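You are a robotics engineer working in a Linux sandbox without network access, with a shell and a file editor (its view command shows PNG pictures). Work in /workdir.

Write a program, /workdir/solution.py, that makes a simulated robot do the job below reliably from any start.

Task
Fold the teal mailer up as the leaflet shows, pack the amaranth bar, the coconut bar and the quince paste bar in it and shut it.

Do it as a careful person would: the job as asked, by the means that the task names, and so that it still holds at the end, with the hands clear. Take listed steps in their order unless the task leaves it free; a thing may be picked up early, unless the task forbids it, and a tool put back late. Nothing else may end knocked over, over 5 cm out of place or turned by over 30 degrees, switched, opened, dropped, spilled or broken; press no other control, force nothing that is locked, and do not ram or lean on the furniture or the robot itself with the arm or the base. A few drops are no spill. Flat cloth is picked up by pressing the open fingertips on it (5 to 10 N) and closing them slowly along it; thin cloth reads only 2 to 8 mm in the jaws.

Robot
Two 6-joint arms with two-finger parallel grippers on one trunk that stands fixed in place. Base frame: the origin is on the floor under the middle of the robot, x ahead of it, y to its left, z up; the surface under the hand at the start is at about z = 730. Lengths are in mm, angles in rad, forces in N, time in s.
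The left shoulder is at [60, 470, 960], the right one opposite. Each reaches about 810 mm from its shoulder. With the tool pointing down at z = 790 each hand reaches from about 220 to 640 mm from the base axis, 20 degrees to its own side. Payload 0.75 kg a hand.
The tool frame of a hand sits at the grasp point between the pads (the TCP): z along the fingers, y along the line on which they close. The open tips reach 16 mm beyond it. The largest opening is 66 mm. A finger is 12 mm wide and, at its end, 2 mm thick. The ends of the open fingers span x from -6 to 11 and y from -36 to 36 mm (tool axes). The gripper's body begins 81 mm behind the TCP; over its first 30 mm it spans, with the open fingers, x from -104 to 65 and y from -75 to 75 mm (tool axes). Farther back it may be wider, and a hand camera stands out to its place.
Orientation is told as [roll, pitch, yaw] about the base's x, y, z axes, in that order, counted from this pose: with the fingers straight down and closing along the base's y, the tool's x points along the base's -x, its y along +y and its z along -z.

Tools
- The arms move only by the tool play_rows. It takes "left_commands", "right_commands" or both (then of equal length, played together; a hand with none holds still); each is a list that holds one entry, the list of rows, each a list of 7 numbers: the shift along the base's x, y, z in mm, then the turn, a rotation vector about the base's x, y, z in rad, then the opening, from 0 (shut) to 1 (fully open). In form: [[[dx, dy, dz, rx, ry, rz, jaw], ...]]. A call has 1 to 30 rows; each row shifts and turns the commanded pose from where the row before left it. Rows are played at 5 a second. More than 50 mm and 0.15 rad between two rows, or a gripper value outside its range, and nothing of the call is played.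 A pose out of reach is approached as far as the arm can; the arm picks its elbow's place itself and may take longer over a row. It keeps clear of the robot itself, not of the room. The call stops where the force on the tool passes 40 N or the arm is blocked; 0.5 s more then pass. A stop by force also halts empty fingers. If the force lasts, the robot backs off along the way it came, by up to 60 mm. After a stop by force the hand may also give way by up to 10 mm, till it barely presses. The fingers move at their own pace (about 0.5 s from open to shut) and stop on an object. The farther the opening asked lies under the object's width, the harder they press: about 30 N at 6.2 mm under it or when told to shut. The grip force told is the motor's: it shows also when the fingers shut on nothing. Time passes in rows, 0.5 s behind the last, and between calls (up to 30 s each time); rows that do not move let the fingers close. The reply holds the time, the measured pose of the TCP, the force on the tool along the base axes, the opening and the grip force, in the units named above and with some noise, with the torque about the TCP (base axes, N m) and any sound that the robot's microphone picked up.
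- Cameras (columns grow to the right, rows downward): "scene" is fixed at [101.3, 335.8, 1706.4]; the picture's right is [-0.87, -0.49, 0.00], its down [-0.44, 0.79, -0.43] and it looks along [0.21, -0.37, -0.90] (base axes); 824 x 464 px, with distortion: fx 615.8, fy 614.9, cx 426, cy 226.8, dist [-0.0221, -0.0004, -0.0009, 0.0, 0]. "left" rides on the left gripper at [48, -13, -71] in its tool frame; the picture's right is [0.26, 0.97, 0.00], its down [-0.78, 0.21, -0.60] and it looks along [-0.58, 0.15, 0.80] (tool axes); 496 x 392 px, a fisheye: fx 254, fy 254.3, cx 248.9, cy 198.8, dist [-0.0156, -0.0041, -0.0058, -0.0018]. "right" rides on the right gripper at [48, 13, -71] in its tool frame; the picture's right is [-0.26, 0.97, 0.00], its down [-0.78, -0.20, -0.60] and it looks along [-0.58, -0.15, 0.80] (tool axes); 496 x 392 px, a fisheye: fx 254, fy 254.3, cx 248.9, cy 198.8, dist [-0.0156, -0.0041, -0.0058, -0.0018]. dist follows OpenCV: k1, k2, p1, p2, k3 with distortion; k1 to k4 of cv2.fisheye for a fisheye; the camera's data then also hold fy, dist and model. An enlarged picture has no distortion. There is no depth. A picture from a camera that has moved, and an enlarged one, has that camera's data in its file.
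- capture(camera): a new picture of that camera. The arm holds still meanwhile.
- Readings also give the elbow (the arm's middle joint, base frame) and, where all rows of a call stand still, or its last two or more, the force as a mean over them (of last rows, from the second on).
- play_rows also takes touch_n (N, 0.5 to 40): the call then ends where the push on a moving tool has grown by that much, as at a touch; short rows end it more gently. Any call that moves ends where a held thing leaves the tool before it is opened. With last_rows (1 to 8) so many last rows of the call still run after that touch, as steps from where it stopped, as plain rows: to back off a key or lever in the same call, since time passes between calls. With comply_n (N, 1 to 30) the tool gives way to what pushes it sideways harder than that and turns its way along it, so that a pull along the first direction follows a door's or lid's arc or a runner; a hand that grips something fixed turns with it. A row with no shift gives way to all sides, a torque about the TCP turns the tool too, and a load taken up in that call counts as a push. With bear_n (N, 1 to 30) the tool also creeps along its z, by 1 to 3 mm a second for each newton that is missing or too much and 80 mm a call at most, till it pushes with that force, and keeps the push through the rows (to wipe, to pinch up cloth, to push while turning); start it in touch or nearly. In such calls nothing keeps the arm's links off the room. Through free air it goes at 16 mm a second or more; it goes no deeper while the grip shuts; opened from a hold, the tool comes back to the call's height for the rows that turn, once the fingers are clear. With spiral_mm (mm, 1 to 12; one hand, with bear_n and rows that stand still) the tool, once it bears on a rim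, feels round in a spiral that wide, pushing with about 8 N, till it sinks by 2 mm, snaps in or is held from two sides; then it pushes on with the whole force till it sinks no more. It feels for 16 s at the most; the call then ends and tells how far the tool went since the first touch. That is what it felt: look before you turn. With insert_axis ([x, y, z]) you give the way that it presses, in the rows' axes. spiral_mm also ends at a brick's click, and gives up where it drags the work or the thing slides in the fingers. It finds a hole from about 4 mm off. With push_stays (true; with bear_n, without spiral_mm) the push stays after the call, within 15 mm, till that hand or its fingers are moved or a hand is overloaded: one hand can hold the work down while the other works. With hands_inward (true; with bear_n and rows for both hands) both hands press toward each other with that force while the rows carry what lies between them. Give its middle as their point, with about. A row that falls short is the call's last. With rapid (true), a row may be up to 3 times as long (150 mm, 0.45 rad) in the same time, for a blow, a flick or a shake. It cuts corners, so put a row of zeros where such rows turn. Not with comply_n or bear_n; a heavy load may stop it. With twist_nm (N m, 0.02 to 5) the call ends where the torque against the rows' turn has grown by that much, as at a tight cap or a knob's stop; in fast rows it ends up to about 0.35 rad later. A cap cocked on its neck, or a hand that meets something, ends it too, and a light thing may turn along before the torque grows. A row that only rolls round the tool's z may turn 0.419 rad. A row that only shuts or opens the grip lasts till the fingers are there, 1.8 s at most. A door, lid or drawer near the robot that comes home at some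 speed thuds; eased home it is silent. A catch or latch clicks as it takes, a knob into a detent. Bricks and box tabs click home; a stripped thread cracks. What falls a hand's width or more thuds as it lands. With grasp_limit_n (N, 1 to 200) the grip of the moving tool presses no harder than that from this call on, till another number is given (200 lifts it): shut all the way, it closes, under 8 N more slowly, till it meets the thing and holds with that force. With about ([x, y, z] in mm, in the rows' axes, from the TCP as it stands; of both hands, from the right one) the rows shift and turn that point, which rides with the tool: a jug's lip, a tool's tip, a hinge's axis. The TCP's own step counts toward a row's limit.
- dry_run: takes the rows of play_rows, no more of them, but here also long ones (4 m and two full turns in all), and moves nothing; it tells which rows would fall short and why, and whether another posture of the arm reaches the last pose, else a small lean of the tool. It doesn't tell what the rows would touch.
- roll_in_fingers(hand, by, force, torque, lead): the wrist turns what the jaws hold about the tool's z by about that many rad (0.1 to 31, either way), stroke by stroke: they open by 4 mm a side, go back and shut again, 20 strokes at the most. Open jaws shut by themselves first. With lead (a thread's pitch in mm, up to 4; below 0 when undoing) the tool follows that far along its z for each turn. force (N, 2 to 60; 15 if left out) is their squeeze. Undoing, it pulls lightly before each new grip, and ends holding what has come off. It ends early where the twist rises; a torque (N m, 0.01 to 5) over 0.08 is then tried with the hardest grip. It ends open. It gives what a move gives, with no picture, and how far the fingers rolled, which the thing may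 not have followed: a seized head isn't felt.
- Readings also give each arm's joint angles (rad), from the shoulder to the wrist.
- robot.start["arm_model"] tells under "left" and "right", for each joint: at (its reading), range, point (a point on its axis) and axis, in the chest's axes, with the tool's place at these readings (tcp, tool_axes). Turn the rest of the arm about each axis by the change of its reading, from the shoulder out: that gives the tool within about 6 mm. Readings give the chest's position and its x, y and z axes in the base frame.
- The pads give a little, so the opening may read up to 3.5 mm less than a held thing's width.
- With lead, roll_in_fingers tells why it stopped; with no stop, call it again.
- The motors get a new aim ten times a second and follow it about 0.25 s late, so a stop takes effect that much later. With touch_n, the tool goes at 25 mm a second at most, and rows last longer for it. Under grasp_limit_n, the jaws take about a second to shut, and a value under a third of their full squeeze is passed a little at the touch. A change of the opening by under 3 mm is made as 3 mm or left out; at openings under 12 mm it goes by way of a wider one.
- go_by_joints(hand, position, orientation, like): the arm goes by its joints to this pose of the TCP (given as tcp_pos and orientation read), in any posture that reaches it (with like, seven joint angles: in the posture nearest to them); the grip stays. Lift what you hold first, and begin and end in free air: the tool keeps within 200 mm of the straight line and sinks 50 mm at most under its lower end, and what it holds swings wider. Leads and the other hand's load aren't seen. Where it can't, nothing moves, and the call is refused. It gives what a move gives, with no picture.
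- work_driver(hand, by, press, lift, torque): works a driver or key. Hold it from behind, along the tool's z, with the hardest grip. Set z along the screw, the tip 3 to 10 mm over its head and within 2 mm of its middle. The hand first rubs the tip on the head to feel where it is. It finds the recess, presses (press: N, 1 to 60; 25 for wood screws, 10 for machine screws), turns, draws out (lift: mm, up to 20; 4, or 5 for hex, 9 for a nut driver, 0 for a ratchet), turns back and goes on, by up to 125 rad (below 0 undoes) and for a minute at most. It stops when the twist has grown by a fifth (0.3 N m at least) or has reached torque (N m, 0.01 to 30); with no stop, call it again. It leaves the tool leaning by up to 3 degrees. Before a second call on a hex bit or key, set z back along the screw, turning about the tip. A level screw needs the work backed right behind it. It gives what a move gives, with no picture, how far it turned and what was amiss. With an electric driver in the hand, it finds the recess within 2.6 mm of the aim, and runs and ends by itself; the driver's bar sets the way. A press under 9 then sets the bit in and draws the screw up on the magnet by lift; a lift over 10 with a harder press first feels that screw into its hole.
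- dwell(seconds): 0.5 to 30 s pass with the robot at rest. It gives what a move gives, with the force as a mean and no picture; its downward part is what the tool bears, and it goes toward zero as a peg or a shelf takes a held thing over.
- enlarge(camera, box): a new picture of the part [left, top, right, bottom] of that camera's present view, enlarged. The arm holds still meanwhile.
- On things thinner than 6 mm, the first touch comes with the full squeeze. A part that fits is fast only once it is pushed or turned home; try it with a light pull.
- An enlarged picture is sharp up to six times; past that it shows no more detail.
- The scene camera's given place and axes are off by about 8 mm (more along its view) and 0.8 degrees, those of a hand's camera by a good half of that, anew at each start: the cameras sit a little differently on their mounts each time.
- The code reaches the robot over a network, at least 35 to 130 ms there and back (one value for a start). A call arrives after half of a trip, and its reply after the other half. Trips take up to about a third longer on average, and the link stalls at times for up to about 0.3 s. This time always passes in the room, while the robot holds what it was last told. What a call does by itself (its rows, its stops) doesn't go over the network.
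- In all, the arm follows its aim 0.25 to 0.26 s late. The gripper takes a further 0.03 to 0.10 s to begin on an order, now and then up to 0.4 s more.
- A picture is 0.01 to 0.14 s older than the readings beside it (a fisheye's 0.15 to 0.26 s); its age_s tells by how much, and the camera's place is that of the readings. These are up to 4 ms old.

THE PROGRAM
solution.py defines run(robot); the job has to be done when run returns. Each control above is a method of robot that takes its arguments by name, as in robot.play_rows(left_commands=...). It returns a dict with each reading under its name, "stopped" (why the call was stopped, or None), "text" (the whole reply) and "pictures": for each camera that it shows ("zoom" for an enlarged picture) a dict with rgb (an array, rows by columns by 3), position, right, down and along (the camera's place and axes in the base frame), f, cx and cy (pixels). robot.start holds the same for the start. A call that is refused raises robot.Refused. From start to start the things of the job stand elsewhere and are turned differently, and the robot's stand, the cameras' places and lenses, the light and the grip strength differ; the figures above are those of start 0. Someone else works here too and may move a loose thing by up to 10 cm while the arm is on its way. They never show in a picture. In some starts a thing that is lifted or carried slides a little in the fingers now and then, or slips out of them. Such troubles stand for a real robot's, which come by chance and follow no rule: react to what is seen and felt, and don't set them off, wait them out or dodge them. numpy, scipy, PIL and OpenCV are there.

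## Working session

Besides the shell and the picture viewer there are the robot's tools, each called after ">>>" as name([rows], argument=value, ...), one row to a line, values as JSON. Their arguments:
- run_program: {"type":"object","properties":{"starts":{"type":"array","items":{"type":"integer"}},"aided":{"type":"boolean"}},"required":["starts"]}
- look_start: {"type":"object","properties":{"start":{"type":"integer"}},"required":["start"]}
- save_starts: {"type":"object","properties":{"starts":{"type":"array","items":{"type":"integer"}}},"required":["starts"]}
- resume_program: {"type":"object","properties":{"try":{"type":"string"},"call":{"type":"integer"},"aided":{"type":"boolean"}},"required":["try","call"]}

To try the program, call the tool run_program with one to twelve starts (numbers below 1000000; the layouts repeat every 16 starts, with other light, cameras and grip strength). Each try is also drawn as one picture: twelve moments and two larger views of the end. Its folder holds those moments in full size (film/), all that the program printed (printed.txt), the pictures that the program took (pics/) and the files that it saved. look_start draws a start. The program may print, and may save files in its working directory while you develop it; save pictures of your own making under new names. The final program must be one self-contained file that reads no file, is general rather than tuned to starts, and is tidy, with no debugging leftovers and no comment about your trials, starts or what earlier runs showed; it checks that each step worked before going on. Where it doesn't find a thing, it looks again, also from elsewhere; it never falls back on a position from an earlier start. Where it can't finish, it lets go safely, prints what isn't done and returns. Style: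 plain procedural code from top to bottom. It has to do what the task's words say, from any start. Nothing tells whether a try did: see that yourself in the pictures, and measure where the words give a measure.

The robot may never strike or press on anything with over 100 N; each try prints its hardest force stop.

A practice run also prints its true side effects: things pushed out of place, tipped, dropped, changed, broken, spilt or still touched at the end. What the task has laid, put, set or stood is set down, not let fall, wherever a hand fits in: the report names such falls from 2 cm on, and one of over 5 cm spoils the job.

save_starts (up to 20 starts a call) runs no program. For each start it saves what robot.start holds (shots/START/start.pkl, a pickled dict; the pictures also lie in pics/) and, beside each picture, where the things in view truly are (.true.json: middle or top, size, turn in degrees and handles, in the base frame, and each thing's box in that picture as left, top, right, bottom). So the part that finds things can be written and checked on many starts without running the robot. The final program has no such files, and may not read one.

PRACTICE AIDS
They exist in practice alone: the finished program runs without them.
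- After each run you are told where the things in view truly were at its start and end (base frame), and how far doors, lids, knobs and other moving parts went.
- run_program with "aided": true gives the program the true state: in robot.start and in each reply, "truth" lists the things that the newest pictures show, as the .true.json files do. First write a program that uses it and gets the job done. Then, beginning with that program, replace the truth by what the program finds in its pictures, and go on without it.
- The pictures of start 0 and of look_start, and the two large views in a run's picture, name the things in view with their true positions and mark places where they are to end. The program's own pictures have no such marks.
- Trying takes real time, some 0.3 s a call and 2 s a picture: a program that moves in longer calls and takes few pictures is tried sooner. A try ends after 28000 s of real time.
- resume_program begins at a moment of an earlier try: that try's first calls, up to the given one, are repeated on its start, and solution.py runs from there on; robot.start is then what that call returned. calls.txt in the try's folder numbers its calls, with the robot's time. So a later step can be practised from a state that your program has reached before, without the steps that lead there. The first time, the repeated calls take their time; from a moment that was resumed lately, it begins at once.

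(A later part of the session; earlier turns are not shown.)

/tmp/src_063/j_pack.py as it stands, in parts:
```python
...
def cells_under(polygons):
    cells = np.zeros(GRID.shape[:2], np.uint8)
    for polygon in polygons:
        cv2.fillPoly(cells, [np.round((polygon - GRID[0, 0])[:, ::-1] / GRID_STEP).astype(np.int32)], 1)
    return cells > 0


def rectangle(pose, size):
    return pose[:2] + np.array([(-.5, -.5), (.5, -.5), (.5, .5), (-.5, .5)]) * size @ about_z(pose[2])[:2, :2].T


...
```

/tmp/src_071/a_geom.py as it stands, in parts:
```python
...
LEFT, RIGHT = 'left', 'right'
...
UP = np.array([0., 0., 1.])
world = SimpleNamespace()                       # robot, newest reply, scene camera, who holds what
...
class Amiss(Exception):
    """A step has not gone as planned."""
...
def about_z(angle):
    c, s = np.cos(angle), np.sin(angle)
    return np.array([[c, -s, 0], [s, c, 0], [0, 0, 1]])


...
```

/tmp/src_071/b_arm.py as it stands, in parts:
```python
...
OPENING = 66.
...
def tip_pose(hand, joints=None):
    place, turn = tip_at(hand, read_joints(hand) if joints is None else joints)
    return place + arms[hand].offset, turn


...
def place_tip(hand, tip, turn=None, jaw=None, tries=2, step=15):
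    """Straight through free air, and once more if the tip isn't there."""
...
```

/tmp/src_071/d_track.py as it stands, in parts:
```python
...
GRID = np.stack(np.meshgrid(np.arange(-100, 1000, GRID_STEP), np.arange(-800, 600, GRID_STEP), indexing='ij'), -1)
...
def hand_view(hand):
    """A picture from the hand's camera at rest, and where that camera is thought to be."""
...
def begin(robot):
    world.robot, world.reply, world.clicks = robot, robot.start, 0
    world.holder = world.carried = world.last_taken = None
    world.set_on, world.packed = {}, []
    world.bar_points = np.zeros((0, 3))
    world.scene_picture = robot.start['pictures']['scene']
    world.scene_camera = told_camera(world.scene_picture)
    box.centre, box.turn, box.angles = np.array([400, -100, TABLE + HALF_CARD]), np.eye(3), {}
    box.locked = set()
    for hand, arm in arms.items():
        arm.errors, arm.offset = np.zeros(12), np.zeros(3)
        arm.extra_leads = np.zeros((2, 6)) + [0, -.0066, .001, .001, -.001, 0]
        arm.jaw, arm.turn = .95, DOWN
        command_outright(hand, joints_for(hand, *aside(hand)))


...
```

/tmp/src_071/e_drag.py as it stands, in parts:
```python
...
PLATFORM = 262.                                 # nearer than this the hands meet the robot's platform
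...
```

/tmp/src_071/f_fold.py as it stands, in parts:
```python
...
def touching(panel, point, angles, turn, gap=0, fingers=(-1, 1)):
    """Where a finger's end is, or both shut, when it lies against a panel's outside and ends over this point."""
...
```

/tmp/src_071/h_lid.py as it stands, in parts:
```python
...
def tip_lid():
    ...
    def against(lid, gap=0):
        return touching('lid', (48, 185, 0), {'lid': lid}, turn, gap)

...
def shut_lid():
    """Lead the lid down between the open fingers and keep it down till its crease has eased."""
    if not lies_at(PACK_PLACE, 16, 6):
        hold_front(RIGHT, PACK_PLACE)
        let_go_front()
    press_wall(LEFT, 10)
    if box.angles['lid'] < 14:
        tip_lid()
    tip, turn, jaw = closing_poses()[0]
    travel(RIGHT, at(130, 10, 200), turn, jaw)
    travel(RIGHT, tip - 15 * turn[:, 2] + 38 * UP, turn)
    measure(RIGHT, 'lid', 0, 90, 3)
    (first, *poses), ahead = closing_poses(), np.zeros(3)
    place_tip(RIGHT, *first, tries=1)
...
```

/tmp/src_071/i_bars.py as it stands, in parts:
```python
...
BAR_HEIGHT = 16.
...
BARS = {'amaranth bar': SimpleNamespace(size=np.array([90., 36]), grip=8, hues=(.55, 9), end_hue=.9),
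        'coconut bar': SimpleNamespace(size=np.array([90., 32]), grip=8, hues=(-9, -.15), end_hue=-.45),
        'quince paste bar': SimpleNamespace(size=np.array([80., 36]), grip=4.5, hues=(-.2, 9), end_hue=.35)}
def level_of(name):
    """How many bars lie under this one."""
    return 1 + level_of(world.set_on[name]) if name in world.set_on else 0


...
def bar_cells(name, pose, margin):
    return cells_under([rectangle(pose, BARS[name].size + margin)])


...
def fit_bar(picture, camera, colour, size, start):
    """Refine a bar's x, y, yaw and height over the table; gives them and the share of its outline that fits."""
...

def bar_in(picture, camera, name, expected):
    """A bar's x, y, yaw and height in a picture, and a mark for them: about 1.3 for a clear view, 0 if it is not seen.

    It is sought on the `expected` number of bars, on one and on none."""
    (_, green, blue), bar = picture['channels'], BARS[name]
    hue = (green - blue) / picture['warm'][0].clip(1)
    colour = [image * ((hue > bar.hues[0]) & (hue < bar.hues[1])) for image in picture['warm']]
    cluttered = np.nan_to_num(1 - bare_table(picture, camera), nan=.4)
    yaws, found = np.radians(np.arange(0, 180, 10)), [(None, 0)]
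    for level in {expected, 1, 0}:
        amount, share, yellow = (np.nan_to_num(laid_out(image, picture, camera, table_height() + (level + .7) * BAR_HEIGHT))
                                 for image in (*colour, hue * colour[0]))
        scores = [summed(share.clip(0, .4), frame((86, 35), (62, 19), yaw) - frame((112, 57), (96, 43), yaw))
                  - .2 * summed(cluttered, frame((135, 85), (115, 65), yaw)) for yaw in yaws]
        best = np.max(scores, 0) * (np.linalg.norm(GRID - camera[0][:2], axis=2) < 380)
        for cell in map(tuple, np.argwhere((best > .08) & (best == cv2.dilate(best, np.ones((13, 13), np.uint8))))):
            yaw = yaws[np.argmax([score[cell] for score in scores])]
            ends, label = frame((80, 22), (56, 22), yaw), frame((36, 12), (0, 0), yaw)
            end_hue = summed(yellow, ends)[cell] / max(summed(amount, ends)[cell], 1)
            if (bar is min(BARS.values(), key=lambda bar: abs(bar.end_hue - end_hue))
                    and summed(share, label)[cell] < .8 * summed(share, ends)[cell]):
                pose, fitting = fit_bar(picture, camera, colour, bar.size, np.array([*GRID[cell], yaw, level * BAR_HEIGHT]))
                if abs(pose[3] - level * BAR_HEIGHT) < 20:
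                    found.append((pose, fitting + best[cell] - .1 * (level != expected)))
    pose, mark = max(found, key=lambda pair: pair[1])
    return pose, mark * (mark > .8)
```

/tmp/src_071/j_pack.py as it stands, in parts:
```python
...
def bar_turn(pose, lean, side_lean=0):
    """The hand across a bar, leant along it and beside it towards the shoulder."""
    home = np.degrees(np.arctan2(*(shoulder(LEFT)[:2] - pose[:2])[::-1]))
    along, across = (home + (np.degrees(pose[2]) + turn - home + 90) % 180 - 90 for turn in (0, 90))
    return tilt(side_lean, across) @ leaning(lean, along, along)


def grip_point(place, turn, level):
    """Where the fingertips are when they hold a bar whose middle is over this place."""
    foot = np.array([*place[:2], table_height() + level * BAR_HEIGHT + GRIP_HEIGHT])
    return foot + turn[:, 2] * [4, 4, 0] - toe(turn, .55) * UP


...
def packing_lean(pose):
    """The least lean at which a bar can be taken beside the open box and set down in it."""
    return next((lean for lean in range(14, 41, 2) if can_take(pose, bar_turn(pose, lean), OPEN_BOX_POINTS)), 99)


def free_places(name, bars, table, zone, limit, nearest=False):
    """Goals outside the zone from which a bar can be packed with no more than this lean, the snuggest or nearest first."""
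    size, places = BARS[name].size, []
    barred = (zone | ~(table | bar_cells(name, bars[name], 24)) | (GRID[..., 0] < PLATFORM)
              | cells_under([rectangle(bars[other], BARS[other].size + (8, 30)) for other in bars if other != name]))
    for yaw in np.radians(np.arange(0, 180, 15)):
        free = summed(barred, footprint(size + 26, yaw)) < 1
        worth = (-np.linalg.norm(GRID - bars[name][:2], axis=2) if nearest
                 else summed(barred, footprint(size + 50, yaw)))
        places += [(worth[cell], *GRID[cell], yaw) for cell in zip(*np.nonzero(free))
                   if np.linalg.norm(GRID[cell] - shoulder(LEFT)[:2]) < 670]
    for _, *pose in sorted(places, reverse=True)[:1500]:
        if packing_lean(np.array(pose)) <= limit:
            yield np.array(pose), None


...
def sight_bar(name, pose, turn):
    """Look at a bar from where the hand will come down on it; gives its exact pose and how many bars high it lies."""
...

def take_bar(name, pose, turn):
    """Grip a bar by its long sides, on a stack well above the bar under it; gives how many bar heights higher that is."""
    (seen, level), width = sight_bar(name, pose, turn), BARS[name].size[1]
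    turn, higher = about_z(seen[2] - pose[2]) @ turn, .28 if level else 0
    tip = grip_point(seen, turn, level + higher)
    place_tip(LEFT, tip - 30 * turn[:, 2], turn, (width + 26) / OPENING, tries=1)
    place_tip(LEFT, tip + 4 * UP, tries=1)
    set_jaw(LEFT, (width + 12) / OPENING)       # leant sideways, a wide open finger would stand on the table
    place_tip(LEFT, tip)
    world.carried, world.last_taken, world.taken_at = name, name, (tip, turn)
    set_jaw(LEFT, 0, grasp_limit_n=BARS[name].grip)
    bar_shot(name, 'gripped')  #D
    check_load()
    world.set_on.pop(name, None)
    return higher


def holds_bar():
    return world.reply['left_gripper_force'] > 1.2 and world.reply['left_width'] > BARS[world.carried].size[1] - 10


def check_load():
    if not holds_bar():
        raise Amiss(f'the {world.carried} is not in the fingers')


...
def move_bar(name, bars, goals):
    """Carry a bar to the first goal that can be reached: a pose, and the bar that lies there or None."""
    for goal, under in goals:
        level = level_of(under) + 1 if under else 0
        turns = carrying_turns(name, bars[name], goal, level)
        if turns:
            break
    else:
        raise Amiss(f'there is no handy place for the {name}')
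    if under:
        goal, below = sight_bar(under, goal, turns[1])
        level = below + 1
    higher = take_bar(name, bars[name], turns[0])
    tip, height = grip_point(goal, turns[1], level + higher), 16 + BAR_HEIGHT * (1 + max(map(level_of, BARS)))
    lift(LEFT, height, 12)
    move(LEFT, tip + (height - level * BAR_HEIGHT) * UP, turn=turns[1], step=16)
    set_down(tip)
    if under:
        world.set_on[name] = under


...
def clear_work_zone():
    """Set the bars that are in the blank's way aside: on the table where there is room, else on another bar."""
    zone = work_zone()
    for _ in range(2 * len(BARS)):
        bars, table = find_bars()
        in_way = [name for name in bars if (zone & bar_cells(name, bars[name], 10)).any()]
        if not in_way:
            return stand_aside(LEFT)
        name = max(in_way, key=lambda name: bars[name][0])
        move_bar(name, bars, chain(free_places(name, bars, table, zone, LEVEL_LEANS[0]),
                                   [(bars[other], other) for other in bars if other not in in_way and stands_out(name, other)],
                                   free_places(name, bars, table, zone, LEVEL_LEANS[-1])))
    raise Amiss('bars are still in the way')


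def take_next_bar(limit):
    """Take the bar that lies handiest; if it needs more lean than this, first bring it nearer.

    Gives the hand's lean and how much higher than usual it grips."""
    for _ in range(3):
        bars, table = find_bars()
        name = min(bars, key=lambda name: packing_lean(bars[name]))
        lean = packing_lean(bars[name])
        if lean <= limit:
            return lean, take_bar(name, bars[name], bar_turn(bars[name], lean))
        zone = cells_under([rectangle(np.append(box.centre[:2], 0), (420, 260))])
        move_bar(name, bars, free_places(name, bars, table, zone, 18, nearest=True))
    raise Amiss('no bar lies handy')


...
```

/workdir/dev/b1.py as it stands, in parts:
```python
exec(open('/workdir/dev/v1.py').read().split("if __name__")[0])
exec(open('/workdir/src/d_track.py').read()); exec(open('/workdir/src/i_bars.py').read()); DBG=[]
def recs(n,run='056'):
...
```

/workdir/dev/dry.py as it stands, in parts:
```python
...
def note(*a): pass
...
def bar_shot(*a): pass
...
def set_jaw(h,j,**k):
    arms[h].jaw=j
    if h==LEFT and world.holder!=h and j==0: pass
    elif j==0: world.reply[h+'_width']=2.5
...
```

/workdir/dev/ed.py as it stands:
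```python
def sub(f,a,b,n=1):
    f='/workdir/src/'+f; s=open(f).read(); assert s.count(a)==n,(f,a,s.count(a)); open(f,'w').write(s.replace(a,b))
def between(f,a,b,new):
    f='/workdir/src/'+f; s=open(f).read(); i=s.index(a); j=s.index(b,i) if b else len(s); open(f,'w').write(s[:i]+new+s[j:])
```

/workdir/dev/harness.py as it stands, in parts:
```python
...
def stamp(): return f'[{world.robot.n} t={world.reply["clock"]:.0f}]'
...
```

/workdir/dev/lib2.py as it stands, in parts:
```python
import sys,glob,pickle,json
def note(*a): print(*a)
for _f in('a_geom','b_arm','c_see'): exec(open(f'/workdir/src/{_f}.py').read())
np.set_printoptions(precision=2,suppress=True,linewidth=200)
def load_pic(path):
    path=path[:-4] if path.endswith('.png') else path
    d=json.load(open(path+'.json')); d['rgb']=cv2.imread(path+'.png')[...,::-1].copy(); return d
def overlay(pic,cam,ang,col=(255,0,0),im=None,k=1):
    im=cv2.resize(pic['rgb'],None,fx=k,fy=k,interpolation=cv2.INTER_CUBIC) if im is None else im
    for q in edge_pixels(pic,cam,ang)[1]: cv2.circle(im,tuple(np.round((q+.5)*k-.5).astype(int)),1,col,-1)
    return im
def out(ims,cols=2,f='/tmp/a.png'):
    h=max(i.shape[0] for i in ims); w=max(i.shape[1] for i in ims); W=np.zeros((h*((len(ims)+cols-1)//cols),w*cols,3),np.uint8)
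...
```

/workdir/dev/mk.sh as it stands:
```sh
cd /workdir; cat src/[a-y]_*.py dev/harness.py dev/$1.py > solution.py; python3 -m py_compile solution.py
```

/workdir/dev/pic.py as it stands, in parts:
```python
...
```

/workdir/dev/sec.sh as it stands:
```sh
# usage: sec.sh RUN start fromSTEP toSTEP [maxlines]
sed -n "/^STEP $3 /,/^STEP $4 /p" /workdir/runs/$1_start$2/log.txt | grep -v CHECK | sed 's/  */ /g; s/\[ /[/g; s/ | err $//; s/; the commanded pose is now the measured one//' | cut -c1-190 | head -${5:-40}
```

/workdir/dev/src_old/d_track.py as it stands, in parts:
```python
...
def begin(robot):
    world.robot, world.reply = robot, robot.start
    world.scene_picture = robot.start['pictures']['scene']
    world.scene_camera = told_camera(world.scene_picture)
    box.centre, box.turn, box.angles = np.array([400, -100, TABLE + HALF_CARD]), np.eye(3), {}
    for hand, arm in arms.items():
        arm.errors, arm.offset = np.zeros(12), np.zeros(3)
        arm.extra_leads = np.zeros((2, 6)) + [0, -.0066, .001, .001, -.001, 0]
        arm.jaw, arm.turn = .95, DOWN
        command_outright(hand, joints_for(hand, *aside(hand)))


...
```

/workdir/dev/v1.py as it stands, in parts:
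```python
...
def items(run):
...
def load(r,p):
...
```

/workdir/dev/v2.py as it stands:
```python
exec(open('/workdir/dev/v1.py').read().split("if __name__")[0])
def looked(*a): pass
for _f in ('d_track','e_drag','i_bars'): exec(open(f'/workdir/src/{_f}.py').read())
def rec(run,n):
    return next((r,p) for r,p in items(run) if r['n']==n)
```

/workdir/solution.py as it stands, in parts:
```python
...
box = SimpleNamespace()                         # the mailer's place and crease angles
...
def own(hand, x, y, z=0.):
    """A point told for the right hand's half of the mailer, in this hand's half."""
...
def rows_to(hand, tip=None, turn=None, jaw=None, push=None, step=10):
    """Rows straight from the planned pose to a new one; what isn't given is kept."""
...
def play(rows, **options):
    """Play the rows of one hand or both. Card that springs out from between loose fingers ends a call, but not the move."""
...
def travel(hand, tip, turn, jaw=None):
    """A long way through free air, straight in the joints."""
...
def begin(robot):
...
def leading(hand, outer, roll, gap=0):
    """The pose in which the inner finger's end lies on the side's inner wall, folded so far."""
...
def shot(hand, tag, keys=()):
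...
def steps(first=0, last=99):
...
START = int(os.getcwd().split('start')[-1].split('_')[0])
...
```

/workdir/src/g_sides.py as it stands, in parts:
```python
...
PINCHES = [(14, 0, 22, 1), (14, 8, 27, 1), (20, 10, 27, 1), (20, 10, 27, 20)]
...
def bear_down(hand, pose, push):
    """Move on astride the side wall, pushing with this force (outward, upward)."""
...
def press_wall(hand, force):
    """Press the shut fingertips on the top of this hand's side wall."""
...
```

```bash
cd /workdir; sh dev/sec.sh 071 82 21 22 30 | cut -c1-170; cat dev/v1.py | head -30; python3 dev/pic.py 071_start82 3 400 33 54 499 536 565 586
```

```text
STEP 21 pack the third bar
[551 t=1091] look l 129 0.91 [1 1 1] (378,-37,-89,t0)
[558 t=1101] saw qui [608. 142. -4.] 84 1.35 true [605, 141, 738] -95 t0
[565 t=1111] qui gripped true [605, 141, 738] -95 t0 tip [608. 140. 737.] w 32.4 g 3.8 (378,-37,-89,t0) 
[570 t=1118] qui down true [604, 144, 738] -15 t0 tip [610. 144. 738.] w 32.4 g 4.1 (378,-37,-89,t0) 
[573 t=1122] qui left true [604, 144, 738] -15 t0 tip [569. 141. 819.] w 44.4 g 0.0 (378,-37,-89,t0) 
[579 t=1132] saw qui [608. 145. -2.] 165 1.33 true [604, 144, 738] -15 t0
[586 t=1142] qui gripped true [604, 145, 738] -15 t0 tip [606. 146. 732.] w 29.7 g 13.0 (378,-37,-89,t0) 
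[592 t=1153] qui down true [376, -38, 773] -89 t0 tip [380. -37. 766.] w 29.7 g 4.0 (378,-37,-89,t0) 
[595 t=1157] qui left true [376, -38, 773] -89 t0 tip [380. -10. 851.] w 43.8 g 0.0 (378,-37,-89,t0) 
[597 t=1158] look l 112 0.95 [0 -1 1] (378,-37,-89,t0)
[597 t=1158] saw qui [382. -40. 33.] 90 1.18 true [376, -38, 773] -89 t0
[597 t=1158] saw coc 0 true [376, -36, 757] -89 t0
STEP 22 shut the lid
exec(open('/workdir/dev/lib2.py').read())
from types import SimpleNamespace
SHORT = {'back wall': 'back', 'front wall': 'front', 'lid': 'lid', 'tuck flap': 'tuck'}
for _h in SIDE:
    for _c, _d in (('outer wall', 'outer'), ('wall top', 'top'), ('inner wall', 'inner'), ('front ear', 'front ear'), ('back ear', 'back ear'), ('lid wing', 'wing')): SHORT[_h + ' ' + _c] = _h + ' ' + _d
def tang(T): return {SHORT[k[12:]]: t['now'] for k, t in T.items() if 'now' in t and k[12:] in SHORT}
def items(run):
    d=sorted(glob.glob(f'/workdir/runs/{run}*'))[-1]
    R=pickle.load(open(d+'/rec.pkl','rb')); P=sorted(glob.glob(d+'/pics/*.png'),key=lambda p:int(p.split('/')[-1].split('_')[0]))[-len(R):]
    for r,p in zip(R,P):
        yield r,p
def load(r,p):
    pic=load_pic(p); hid=[]
    for h in SIDE:
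        tip,T=r['tips'][h]; q=inverse(h,tip-T@TIP,T); parts=arm_parts(h,tip,T,q,r['jaws'][h]*66)
        hid+=parts[:4] if r['cam']==h else parts
    prepare(pic,r['pose'],hid)
    m=r['truth']['teal mailer']; c=np.array([*m['centre'][:2],r['box']['centre'][2]]); Tb=about_z(np.radians(m['yaw']))
    return pic,((r['pose'][0]-c)@Tb,Tb.T@r['pose'][1]),tang(r['truth'])
def draw(pic,cam,ang,k=1):
    im=pic['rgb'].copy(); H=pic['free']<np.linalg.norm(cam[0]); im[H]=im[H]//2+np.array([60,0,60],np.uint8)
    im=cv2.resize(im,None,fx=k,fy=k,interpolation=cv2.INTER_CUBIC)
    ch,px,o,sc=edge_pixels(pic,cam,ang)
    if not len(ch): return im
    w=find_edges(pic['teal'],px,o,np.clip(1.5*sc,2.5,45))
    for q,v in zip(px,w): cv2.circle(im,tuple(np.round((q+.5)*k-.5).astype(int)),1,(255,0,0) if np.isnan(v) else (255,255,0),-1)
    return im
if __name__=='__main__':
    ims=[]
    for r,p in items(sys.argv[1]):
(1200, 632)
```

View /tmp/a.png

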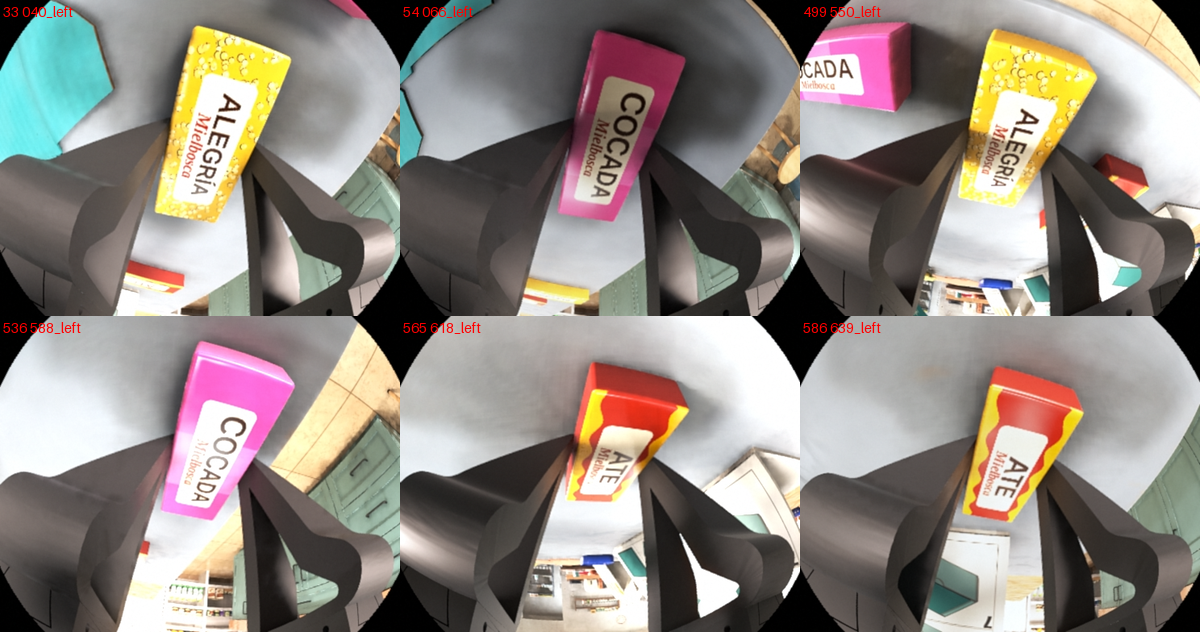

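```bash
cd /workdir; cat > dev/w3.py <<'EOF'
exec(open('/workdir/dev/v2.py').read())
import re
for s in (82,83,84,86,91,93,105,156):
    run=f'071_start{s}'
    L=[(int(m[1]),m[2],m[3]) for m in re.finditer(r'\[(\d+) t=\d+\]\s+(\w+) gripped (true [^t]*)', open(f'/workdir/runs/{run}/log.txt').read())]
    I={r['n']:(r,p) for r,p in items(run)}
    for n,nm,tr in L:
        r,p=I[n]; pic,cam,ang=load(r,p); vars(box).update(r['box']); name=[k for k in BARS if k.startswith(nm)][0]
        lev=int(r['truth'][name]['centre'][2]>745); t=time.time()
        pose,mark=bar_in(pic,r['pose'],name,lev)
        print(s,n,nm,tr,np.round(pose[[0,1,3]]) if mark else None,round(mark,2),round(time.time()-t,1))
EOF
python3 dev/w3.py
```

```text
82 33 ama true [429, 137, 738] 8  None 0.0 0.6
82 54 coc true [301, 151, 738] 9  None 0.0 0.6
82 499 ama true [536, 179, 738] -90  None 0.0 0.6
82 536 coc true [445, 203, 738] 1  None 0 0.4
82 565 qui true [605, 141, 738] -95  None 0.0 0.6
82 586 qui true [604, 145, 738] -15  None 0.0 0.5
83 34 coc true [372, 143, 738] 134  None 0.0 0.5
83 454 ama true [469, 162, 738] -83  None 0.0 0.5
83 483 coc true [565, 152, 754] -158  None 0.0 0.6
83 512 qui true [568, 154, 738] 22  None 0.0 0.5
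84 33 ama true [438, 148, 738] -96  None 0.0 0.5
84 53 coc true [349, 192, 738] 164  None 0 0.5
84 506 coc true [497, 132, 738] -180  None 0.0 0.5
84 535 qui true [604, 192, 738] -162  None 0.0 0.6
84 564 ama true [464, 202, 738] 0  None 0 0.5
86 33 coc true [310, 216, 738] -100  None 0.0 0.6
86 461 qui true [528, 179, 738] 135  None 0.0 0.6
86 494 ama true [460, 186, 738] 89  None 0.0 0.5
86 532 qui true [523, 181, 736] 135  None 0 0.6
86 569 ama true [460, 187, 738] 89  None 0.0 0.5
86 605 coc true [556, 258, 738] 0  None 0 0.5
91 32 ama true [545, 122, 738] -85  None 0.0 0.5
91 52 coc true [340, 174, 738] -9  None 0.0 0.5
91 521 coc true [452, 203, 738] 0  None 0 0.5
91 550 ama true [564, 199, 738] 1  None 0.0 0.5
91 579 qui true [635, 126, 738] 132  None 0.0 0.6
93 33 ama true [449, 93, 738] 7  None 0.0 0.5
93 54 qui true [443, 157, 738] -13  None 0.0 0.5
93 75 coc true [304, 123, 738] -92  None 0.0 0.5
93 501 ama true [551, 197, 738] 2  None 0.0 0.5
93 530 qui true [465, 181, 738] -90  None 0.0 0.5
93 559 coc true [551, 130, 741] 1  None 0.0 0.4
93 580 coc true [548, 135, 738] 1  None 0.0 0.4
105 33 ama true [535, 47, 738] 80  None 0.0 0.4
105 56 coc true [417, 46, 739] -1  None 0.0 0.4
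105 492 ama true [510, 129, 738] 90  None 0.0 0.5
105 521 coc true [641, 88, 754] -63  None 0.0 0.5
105 550 coc true [607, 127, 750] -44  None 0.0 0.5
105 583 coc true [607, 127, 750] -44  None 0.0 0.5
105 615 coc true [607, 127, 750] -44  None 0.0 0.6
105 647 coc true [614, 135, 749] -42  None 0.0 0.6
105 679 coc true [614, 135, 749] -42  None 0.0 0.5
156 33 qui true [523, 118, 738] -54  None 0.0 0.5
156 53 ama true [417, 148, 738] 26  None 0.0 0.6
156 462 coc true [271, 211, 738] -177  None 0.0 0.5
156 491 ama true [568, 253, 738] 1  None 0.0 0.5
156 520 qui true [668, 254, 738] 1  None 0 0.5
```

```bash
cd /workdir; sed -i "s/r,p=I\[n\]; pic/r,p=I[n]; r['jaws']['left']=36\/66; pic/" dev/w3.py; python3 dev/w3.py | cut -c1-90
```

```text
82 33 ama true [429, 137, 738] 8  [432. 137.  -2.] 0.97 0.6
82 54 coc true [301, 151, 738] 9  [304. 150.  -1.] 1.16 0.6
82 499 ama true [536, 179, 738] -90  [540. 179.  -3.] 1.01 0.5
82 536 coc true [445, 203, 738] 1  [455. 203.  -3.] 1.05 0.5
82 565 qui true [605, 141, 738] -95  None 0.0 0.5
82 586 qui true [604, 145, 738] -15  [610. 149.  -0.] 0.92 0.5
83 34 coc true [372, 143, 738] 134  [372. 143.   1.] 0.99 0.6
83 454 ama true [469, 162, 738] -83  [470. 162.  -0.] 0.94 0.6
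83 483 coc true [565, 152, 754] -158  [566. 154.  15.] 1.09 0.6
83 512 qui true [568, 154, 738] 22  [572. 156. -14.] 0.99 0.5
84 33 ama true [438, 148, 738] -96  [438. 152.  -2.] 0.92 0.5
84 53 coc true [349, 192, 738] 164  [350. 196.  -1.] 1.04 0.5
84 506 coc true [497, 132, 738] -180  [499. 136.  -1.] 1.05 0.5
84 535 qui true [604, 192, 738] -162  [604. 200.  -1.] 0.84 0.6
84 564 ama true [464, 202, 738] 0  None 0 0.4
86 33 coc true [310, 216, 738] -100  [314. 213.  -1.] 1.12 0.6
86 461 qui true [528, 179, 738] 135  None 0.0 0.5
86 494 ama true [460, 186, 738] 89  [464. 183.  -0.] 0.99 0.5
86 532 qui true [523, 181, 736] 135  [529. 178.  -2.] 0.91 0.6
86 569 ama true [460, 187, 738] 89  [464. 183.  -1.] 0.98 0.5
86 605 coc true [556, 258, 738] 0  [561. 255.  -1.] 1.04 0.5
91 32 ama true [545, 122, 738] -85  [540. 113.  -1.] 0.92 0.5
91 52 coc true [340, 174, 738] -9  [337. 168.  -1.] 1.13 0.4
91 521 coc true [452, 203, 738] 0  [450. 196.  -3.] 1.0 0.5
91 550 ama true [564, 199, 738] 1  [562. 191.  -2.] 0.99 0.5
91 579 qui true [635, 126, 738] 132  None 0.0 0.6
93 33 ama true [449, 93, 738] 7  [455.  87.  -3.] 0.95 0.5
93 54 qui true [443, 157, 738] -13  None 0.0 0.5
93 75 coc true [304, 123, 738] -92  [310. 119.  -1.] 1.14 0.5
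93 501 ama true [551, 197, 738] 2  [561. 192.  -3.] 0.9 0.5
93 530 qui true [465, 181, 738] -90  [475. 172. -12.] 0.93 0.4
93 559 coc true [551, 130, 741] 1  [559. 123.   1.] 1.03 0.5
93 580 coc true [548, 135, 738] 1  None 0.0 0.5
105 33 ama true [535, 47, 738] 80  [539.  43.   0.] 0.82 0.5
105 56 coc true [417, 46, 739] -1  [423.  42.   1.] 0.92 0.5
105 492 ama true [510, 129, 738] 90  None 0.0 0.6
105 521 coc true [641, 88, 754] -63  [646.  84.  16.] 0.9 0.5
105 550 coc true [607, 127, 750] -44  None 0.0 0.5
105 583 coc true [607, 127, 750] -44  None 0.0 0.5
105 615 coc true [607, 127, 750] -44  None 0.0 0.5
105 647 coc true [614, 135, 749] -42  None 0.0 0.5
105 679 coc true [614, 135, 749] -42  None 0.0 0.5
156 33 qui true [523, 118, 738] -54  [528. 111.  -1.] 0.9 0.5
156 53 ama true [417, 148, 738] 26  [420. 142.  -2.] 0.98 0.5
156 462 coc true [271, 211, 738] -177  [282. 207.  -4.] 0.89 0.5
156 491 ama true [568, 253, 738] 1  [573. 246.  -3.] 0.86 0.5
156 520 qui true [668, 254, 738] 1  None 0.0 0.7
```

```bash
cd /workdir; cat > /tmp/e.py <<'EOF'
exec(open('/workdir/dev/ed.py').read())
sub('i_bars.py', '''def bar_in(picture, camera, name, expected):''', '''def hue_of(picture):
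    _, green, blue = picture['channels']
    return (green - blue) / picture['warm'][0].clip(1)


def bar_colour(picture, name):
    """Per pixel: the amount and the share of warm colour, where it has one of this bar's hues."""
    hue, (low, high) = hue_of(picture), BARS[name].hues
    return [image * ((hue > low) & (hue < high)) for image in picture['warm']]


def bar_in(picture, camera, name, expected):''')
sub('i_bars.py', '''    (_, green, blue), bar = picture['channels'], BARS[name]
    hue = (green - blue) / picture['warm'][0].clip(1)
    colour = [image * ((hue > bar.hues[0]) & (hue < bar.hues[1])) for image in picture['warm']]
''', '''    bar, colour = BARS[name], bar_colour(picture, name)
''')
sub('i_bars.py', "for image in (*colour, hue * colour[0]))", "for image in (*colour, hue_of(picture) * colour[0]))")
EOF
python3 /tmp/e.py; cat > dev/w3.py <<'EOF'
exec(open('/workdir/dev/v2.py').read())
import re
rng=np.random.default_rng(0)
for s in (82,83,84,86,91,93,105,156):
    run=f'071_start{s}'
    L=[(int(m[5]),m[1],np.array([*map(float,m[2].split())]),float(m[3])) for m in re.finditer(r'saw (\w+) \[([^\]]*)\] (-?\d+) ([^\n]*)\n(?: TEXT[^\n]*\n)*\[(\d+) t=\d+\]\s+\w+ gripped', open(f'/workdir/runs/{run}/log.txt').read())]
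    I={r['n']:(r,p) for r,p in items(run)}; o=''
    for n,nm,xyz,yaw in L:
        r,p=I[n]; r['jaws']['left']=36/66; pic,cam,ang=load(r,p); vars(box).update(r['box']); name=[k for k in BARS if k.startswith(nm)][0]
        x=np.array([*xyz[:2],np.radians(yaw),16*round(xyz[2]/16)]); c=bar_colour(pic,name)
        f=[fit_bar(pic,r['pose'],c,BARS[name].size,x+[*(about_z(x[2])[:2,:2]@d),0,0])[1] for d in ((0,0),(0,18),(20,30),(30,-18))]
        o+=f' {n}{nm} '+'/'.join(f'{v*100:.0f}' for v in f)
    print(s,o)
EOF
python3 dev/w3.py
```

```text
82  33ama 69/28/31/6 54coc 88/22/25/16 499ama 75/28/19/12 536coc 84/28/28/3 565qui 59/25/19/9 586qui 56/22/19/3
83  34coc 81/31/19/16 454ama 72/34/22/12 483coc 88/31/25/19 512qui 59/44/28/16
84  33ama 72/31/19/3 53coc 84/31/19/3 506coc 84/22/28/16 535qui 56/25/38/19 564ama 69/28/28/12
86  33coc 88/31/19/16 461qui 6/0/34/0 494ama 75/19/19/25 532qui 56/41/38/0 569ama 72/22/9/12 605coc 84/28/28/25
91  32ama 69/31/28/3 52coc 88/31/19/16 521coc 78/28/28/16 550ama 72/19/28/3 579qui 56/25/19/6
93  33ama 69/34/28/3 54qui 62/19/19/3 75coc 91/31/19/3 501ama 69/22/28/3 530qui 62/31/19/6 559coc 78/28/28/31 580coc 81/25/28/31
105  33ama 75/34/31/16 56coc 75/22/31/3 492ama 78/31/19/12 521coc 75/31/25/6 550coc 50/16/12/16 583coc 53/16/16/16 615coc 56/16/12/12 647coc 47/16/0/38 679coc 50/16/12/16
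156  33qui 66/31/19/3 53ama 72/25/31/0 462coc 78/25/28/16 491ama 69/22/28/12 520qui 69/31/34/22
```

```bash
cd /workdir; cat > /tmp/e.py <<'EOF'
exec(open('/workdir/dev/ed.py').read())
between('j_pack.py', 'def take_bar(', 'def holds_bar(', '''def room_beside(name, bars):
    """How much room the other bars leave for a finger on either side of this one's middle."""
    cells = cells_under([rectangle(bars[other], BARS[other].size) for other in bars
                         if other != name and level_of(other) >= level_of(name)])
    along, across = np.abs((GRID[cells] - bars[name][:2]) @ about_z(bars[name][2])[:2, :2]).T
    return across[along < 24].min(initial=99) - BARS[name].size[1] / 2


def reach_round_bar(name, pose, level, tip, turn, gap):
    """Bring the open fingers down on both sides of a bar, if a last look shows it still there."""
    size = BARS[name].size
    place_tip(LEFT, tip - 30 * turn[:, 2], turn, (size[1] + 2 * gap) / OPENING, tries=1)
    picture, camera = hand_view(LEFT)
    fitting = fit_bar(picture, camera, bar_colour(picture, name), size, np.append(pose, level * BAR_HEIGHT))[1]
    note(stamp(), '  close look', name[:3], round(fitting, 2), 'gap', round(gap))  #D
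    if fitting < .47:
        raise Amiss(f'the {name} has been moved')
    place_tip(LEFT, tip + 4 * UP, tries=1)
    note(stamp(), '  beside', np.round(tip_pose(LEFT)[0] - tip))  #D
    if tip_pose(LEFT)[0][2] > tip[2] + 11:
        raise Amiss(f'the fingers do not get down beside the {name}')
    set_jaw(LEFT, (size[1] + 2 * min(gap, 6)) / OPENING)        # leant sideways, a wide open finger would stand on the table
    place_tip(LEFT, tip)


def take_bar(name, bars, turn):
    """Grip a bar by its long sides; gives how many bar heights higher than usual that is.

    On a stack the fingers keep well above the bar under it, but go lower each time that they miss."""
    seen, level = sight_bar(name, bars[name], turn)
    turn, higher = about_z(seen[2] - bars[name][2]) @ turn, max(.28 - .4 * world.misses, -1) if level else 0
    tip = grip_point(seen, turn, level + higher)
    reach_round_bar(name, seen, level, tip, turn, np.clip(room_beside(name, bars) - 8, 5, 13))
    world.carried, world.last_taken, world.taken_at = name, name, (tip, turn)
    set_jaw(LEFT, 0, grasp_limit_n=BARS[name].grip)
    bar_shot(name, 'gripped')  #D
    world.misses = 0 if holds_bar() else world.misses + 1
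    check_load()
    world.set_on.pop(name, None)
    return max(higher, 0)


''')
sub('j_pack.py', "take_bar(name, bars[name], turns[0])", "take_bar(name, bars, turns[0])")
sub('j_pack.py', "take_bar(name, bars[name], bar_turn(bars[name], lean))", "take_bar(name, bars, bar_turn(bars[name], lean))")
sub('j_pack.py', "name = min(bars, key=lambda name: packing_lean(bars[name]))", "name = min(bars, key=lambda name: (room_beside(name, bars) < 12, packing_lean(bars[name])))")
sub('j_pack.py', "name = max(in_way, key=lambda name: bars[name][0])", "name = max(in_way, key=lambda name: (room_beside(name, bars) >= 12, bars[name][0]))")
sub('j_pack.py', '''    barred = (zone | ~(table | bar_cells(name, bars[name], 24)) | (GRID[..., 0] < PLATFORM)
              | cells_under([rectangle(bars[other], BARS[other].size + (8, 30)) for other in bars if other != name]))
''', '''    staying = [other for other in bars if other != name or name in world.set_on]
    barred = (zone | ~(table | bar_cells(name, bars[name], 24)) | (GRID[..., 0] < PLATFORM)
              | cells_under([rectangle(bars[other], BARS[other].size + (8, 30)) for other in staying]))
''')
sub('d_track.py', "world.robot, world.reply, world.clicks = robot, robot.start, 0", "world.robot, world.reply = robot, robot.start\n    world.clicks = world.misses = 0")
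sub('h_lid.py', "press_wall(LEFT, 10)", "press_wall(LEFT, 15)")
sub('h_lid.py', "touching('lid', (48, 185, 0)", "touching('lid', (40, 185, 0)")
EOF
python3 /tmp/e.py; sed -i 's/^def sight_bar.*/&\ndef hand_view(h): return None,None\ndef fit_bar(*a): return None,1\ndef bar_colour(*a): pass\ndef stamp(): pass/' dev/dry.py; sh dev/mk.sh g1; S=17 python3 dev/dry.py -1 12 15 22 | cut -c1-200
```

```text
12 l L1436 wall_stands>travel body (61, 'rail/tuck') fing (21, 'left inner') hand 99 low 99 plat 99 q2 0.50 q5 0.64 q46 2.2
12 l L1440 roll_in>lead_over>travel body (80, 'rail/tuck') fing (15, 'left inner') hand 99 low 99 plat 71 q2 0.34 q5 0.57 q46 2.7
12 l L1440 roll_in>lead_over>place_tip>move body (30, 'rail/left inner') fing (39, 'left inner') hand 99 low 83 plat 40 q2 0.50 q5 0.44 q46 2.8
12 l L1440 roll_in>lead_over body (22, 'rail/tuck') fing (-9, 'left inner') hand 93 low 88 plat 41 q2 0.54 q5 0.46 q46 2.7
12 l L1440 roll_in>lead_over>bear_down body (15, 'rail/tuck') fing (-9, 'left inner') hand 63 low 99 plat 32 q2 0.67 q5 0.52 q46 2.2
12 l L1440 roll_in>bear_down body (12, 'wrist/tuck') fing (-2, 'left inner') hand 40 low 99 plat 28 q2 0.87 q5 0.68 q46 2.0
12 l L1440 roll_in body (13, 'wrist/tuck') fing (-4, 'left inner') hand 41 low 99 plat 27 q2 0.86 q5 0.96 q46 1.9
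12 l L1440 roll_in>move body (12, 'cube/tuck') fing (-6, 'left inner') hand 40 low 99 plat 26 q2 0.84 q5 0.96 q46 1.9
12 l L1448 stand_by>travel body (87, 'rail/tuck') fing (50, 'tuck') hand 99 low 99 plat 87 q2 0.34 q5 0.64 q46 2.7
15 r L1436 wall_stands>travel body (67, 'rail/tuck') fing (21, 'right inner') hand 99 low 99 plat 99 q2 0.45 q5 0.62 q46 2.3
15 r L1440 roll_in>lead_over>travel body (82, 'rail/tuck') fing (10, 'right inner') hand 99 low 99 plat 71 q2 0.30 q5 0.56 q46 2.8
15 r L1440 roll_in>lead_over>place_tip>move body (30, 'rail/right inner') fing (39, 'right inner') hand 99 low 83 plat 41 q2 0.47 q5 0.42 q46 2.9
15 r L1440 roll_in>lead_over body (32, 'rail/right inner') fing (-9, 'right inner') hand 93 low 88 plat 42 q2 0.50 q5 0.44 q46 2.8
15 r L1440 roll_in>lead_over>bear_down body (30, 'rail/right inner') fing (-9, 'right inner') hand 63 low 99 plat 34 q2 0.63 q5 0.48 q46 2.3
15 r L1440 roll_in>bear_down body (27, 'cube/tuck') fing (-1, 'right inner') hand 40 low 99 plat 31 q2 0.82 q5 0.64 q46 2.1
15 r L1440 roll_in body (32, 'cube/lid') fing (-3, 'right inner') hand 41 low 99 plat 28 q2 0.81 q5 0.91 q46 1.9
15 r L1440 roll_in>move body (19, 'cube/tuck') fing (-6, 'right inner') hand 40 low 99 plat 29 q2 0.79 q5 0.91 q46 2.0
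15 r L1448 stand_by>travel body (84, 'rail/tuck') fing (67, 'tuck') hand 99 low 99 plat 87 q2 0.30 q5 0.62 q46 2.6
22 l L1586 press_wall>travel body (99, '') fing (61, 'left wing') hand 99 low 99 plat 99 q2 0.45 q5 0.65 q46 1.0
22 l L1586 press_wall>place_tip>move body (53, 'rail/left wing') fing (7, 'left top') hand 99 low 90 plat 99 q2 0.61 q5 0.58 q46 1.1
22 l L1586 press_wall>touch_down body (48, 'rail/left wing') fing (0, 'left top') hand 99 low 83 plat 99 q2 0.63 q5 0.57 q46 1.1
22 r L1588 tip_lid>travel body (99, '') fing (63, 'lid') hand 99 low 87 plat 99 q2 0.96 q5 1.30 q46 1.1
22 r L1588 tip_lid>place_tip>move body (35, 'rail/tuck') fing (18, 'lid') hand 99 low 38 plat 99 q2 1.07 q5 1.24 q46 1.2
22 r L1588 tip_lid>move body (28, 'housing/tuck') fing (-8, 'tuck') hand 99 low 45 plat 99 q2 1.04 q5 1.06 q46 1.5
22 r L1588 tip_lid>draw_back>move body (64, 'rail/right wing') fing (11, 'right wing') hand 99 low 99 plat 99 q2 0.62 q5 1.14 q46 1.3
22 r L1590 travel body (99, '') fing (54, 'lid') hand 99 low 99 plat 99 q2 0.53 q5 1.31 q46 1.1
22 r L1591 travel body (88, 'cube/lid') fing (27, 'lid') hand 94 low 99 plat 99 q2 0.69 q5 1.49 q46 1.1
22 r L1594 place_tip>move body (42, 'cube/lid') fing (0, 'lid') hand 90 low 99 plat 99 q2 0.75 q5 1.38 q46 1.0
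22 r L1597 move body (15, 'rail/lid') fing (-10, 'lid') hand 25 low 99 plat 55 q2 0.73 q5 0.69 q46 1.0
22 r L1603 move body (15, 'rail/lid') fing (-10, 'lid') hand 28 low 99 plat 60 q2 0.60 q5 0.80 q46 0.5
22 r L1606 move body (15, 'rail/lid') fing (-10, 'lid') hand 28 low 99 plat 60 q2 0.60 q5 0.80 q46 0.5
22 r L1607 lift>move body (21, 'rail/lid') fing (-9, 'lid') hand 28 low 99 plat 61 q2 0.59 q5 0.81 q46 0.5
22 r L1608 draw_back>move body (60, 'rail/tuck') fing (-6, 'tuck') hand 44 low 99 plat 74 q2 0.51 q5 0.90 q46 0.5
22 l L1612 move body (85, 'cube/left outer') fing (0, 'left top') hand 88 low 83 plat 99 q2 0.63 q5 0.57 q46 1.1
22 l L1613 draw_back>move body (99, '') fing (16, 'left outer') hand 72 low 97 plat 99 q2 0.58 q5 0.59 q46 1.1
22 l L1614 stand_aside body (99, '') fing (99, '') hand 99 low 99 plat 99 q2 0.34 q5 0.77 q46 0.8
22 r L1614 stand_aside body (99, '') fing (99, '') hand 99 low 99 plat 99 q2 0.35 q5 1.06 q46 0.5
```

```bash
cd /workdir; cat > dev/g3.py <<'EOF'
MAXAMISS = 5
if START in (88, 99, 100):
    if START != 100: PINCHES = PINCHES[:3]
    def lead_over(hand):
        tip, turn, jaw = leading(hand, 35, 25, 12)
        travel(hand, tip + box.turn @ own(hand, 22, 0, 60), turn, jaw)
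        place_tip(hand, tip, tries=1)
        play({hand: [row for pose in ((50, 30), (70, 35), (86, 42)) for row in rows_to(hand, *leading(hand, *pose), step=9)]})
        shot(hand, 'landed')
        for angle, radius, force in ((30, 36, 7), (68, 34, 7), (96, 26, 7)):
            cos, sin = np.cos(np.radians(angle)), np.sin(np.radians(angle))
            bear_down(hand, (83 - radius * sin, 59 + radius * cos, 42, 20), (-force * cos, -force * sin))
        bear_down(hand, (65, 45, 28, 14), (0, -8))
def body(robot):
    begin(robot)
    steps()
EOF
sh dev/mk.sh g3; python3 -c "import ast;ast.parse(open('/workdir/solution.py').read())"
```

```text
(no output)
```

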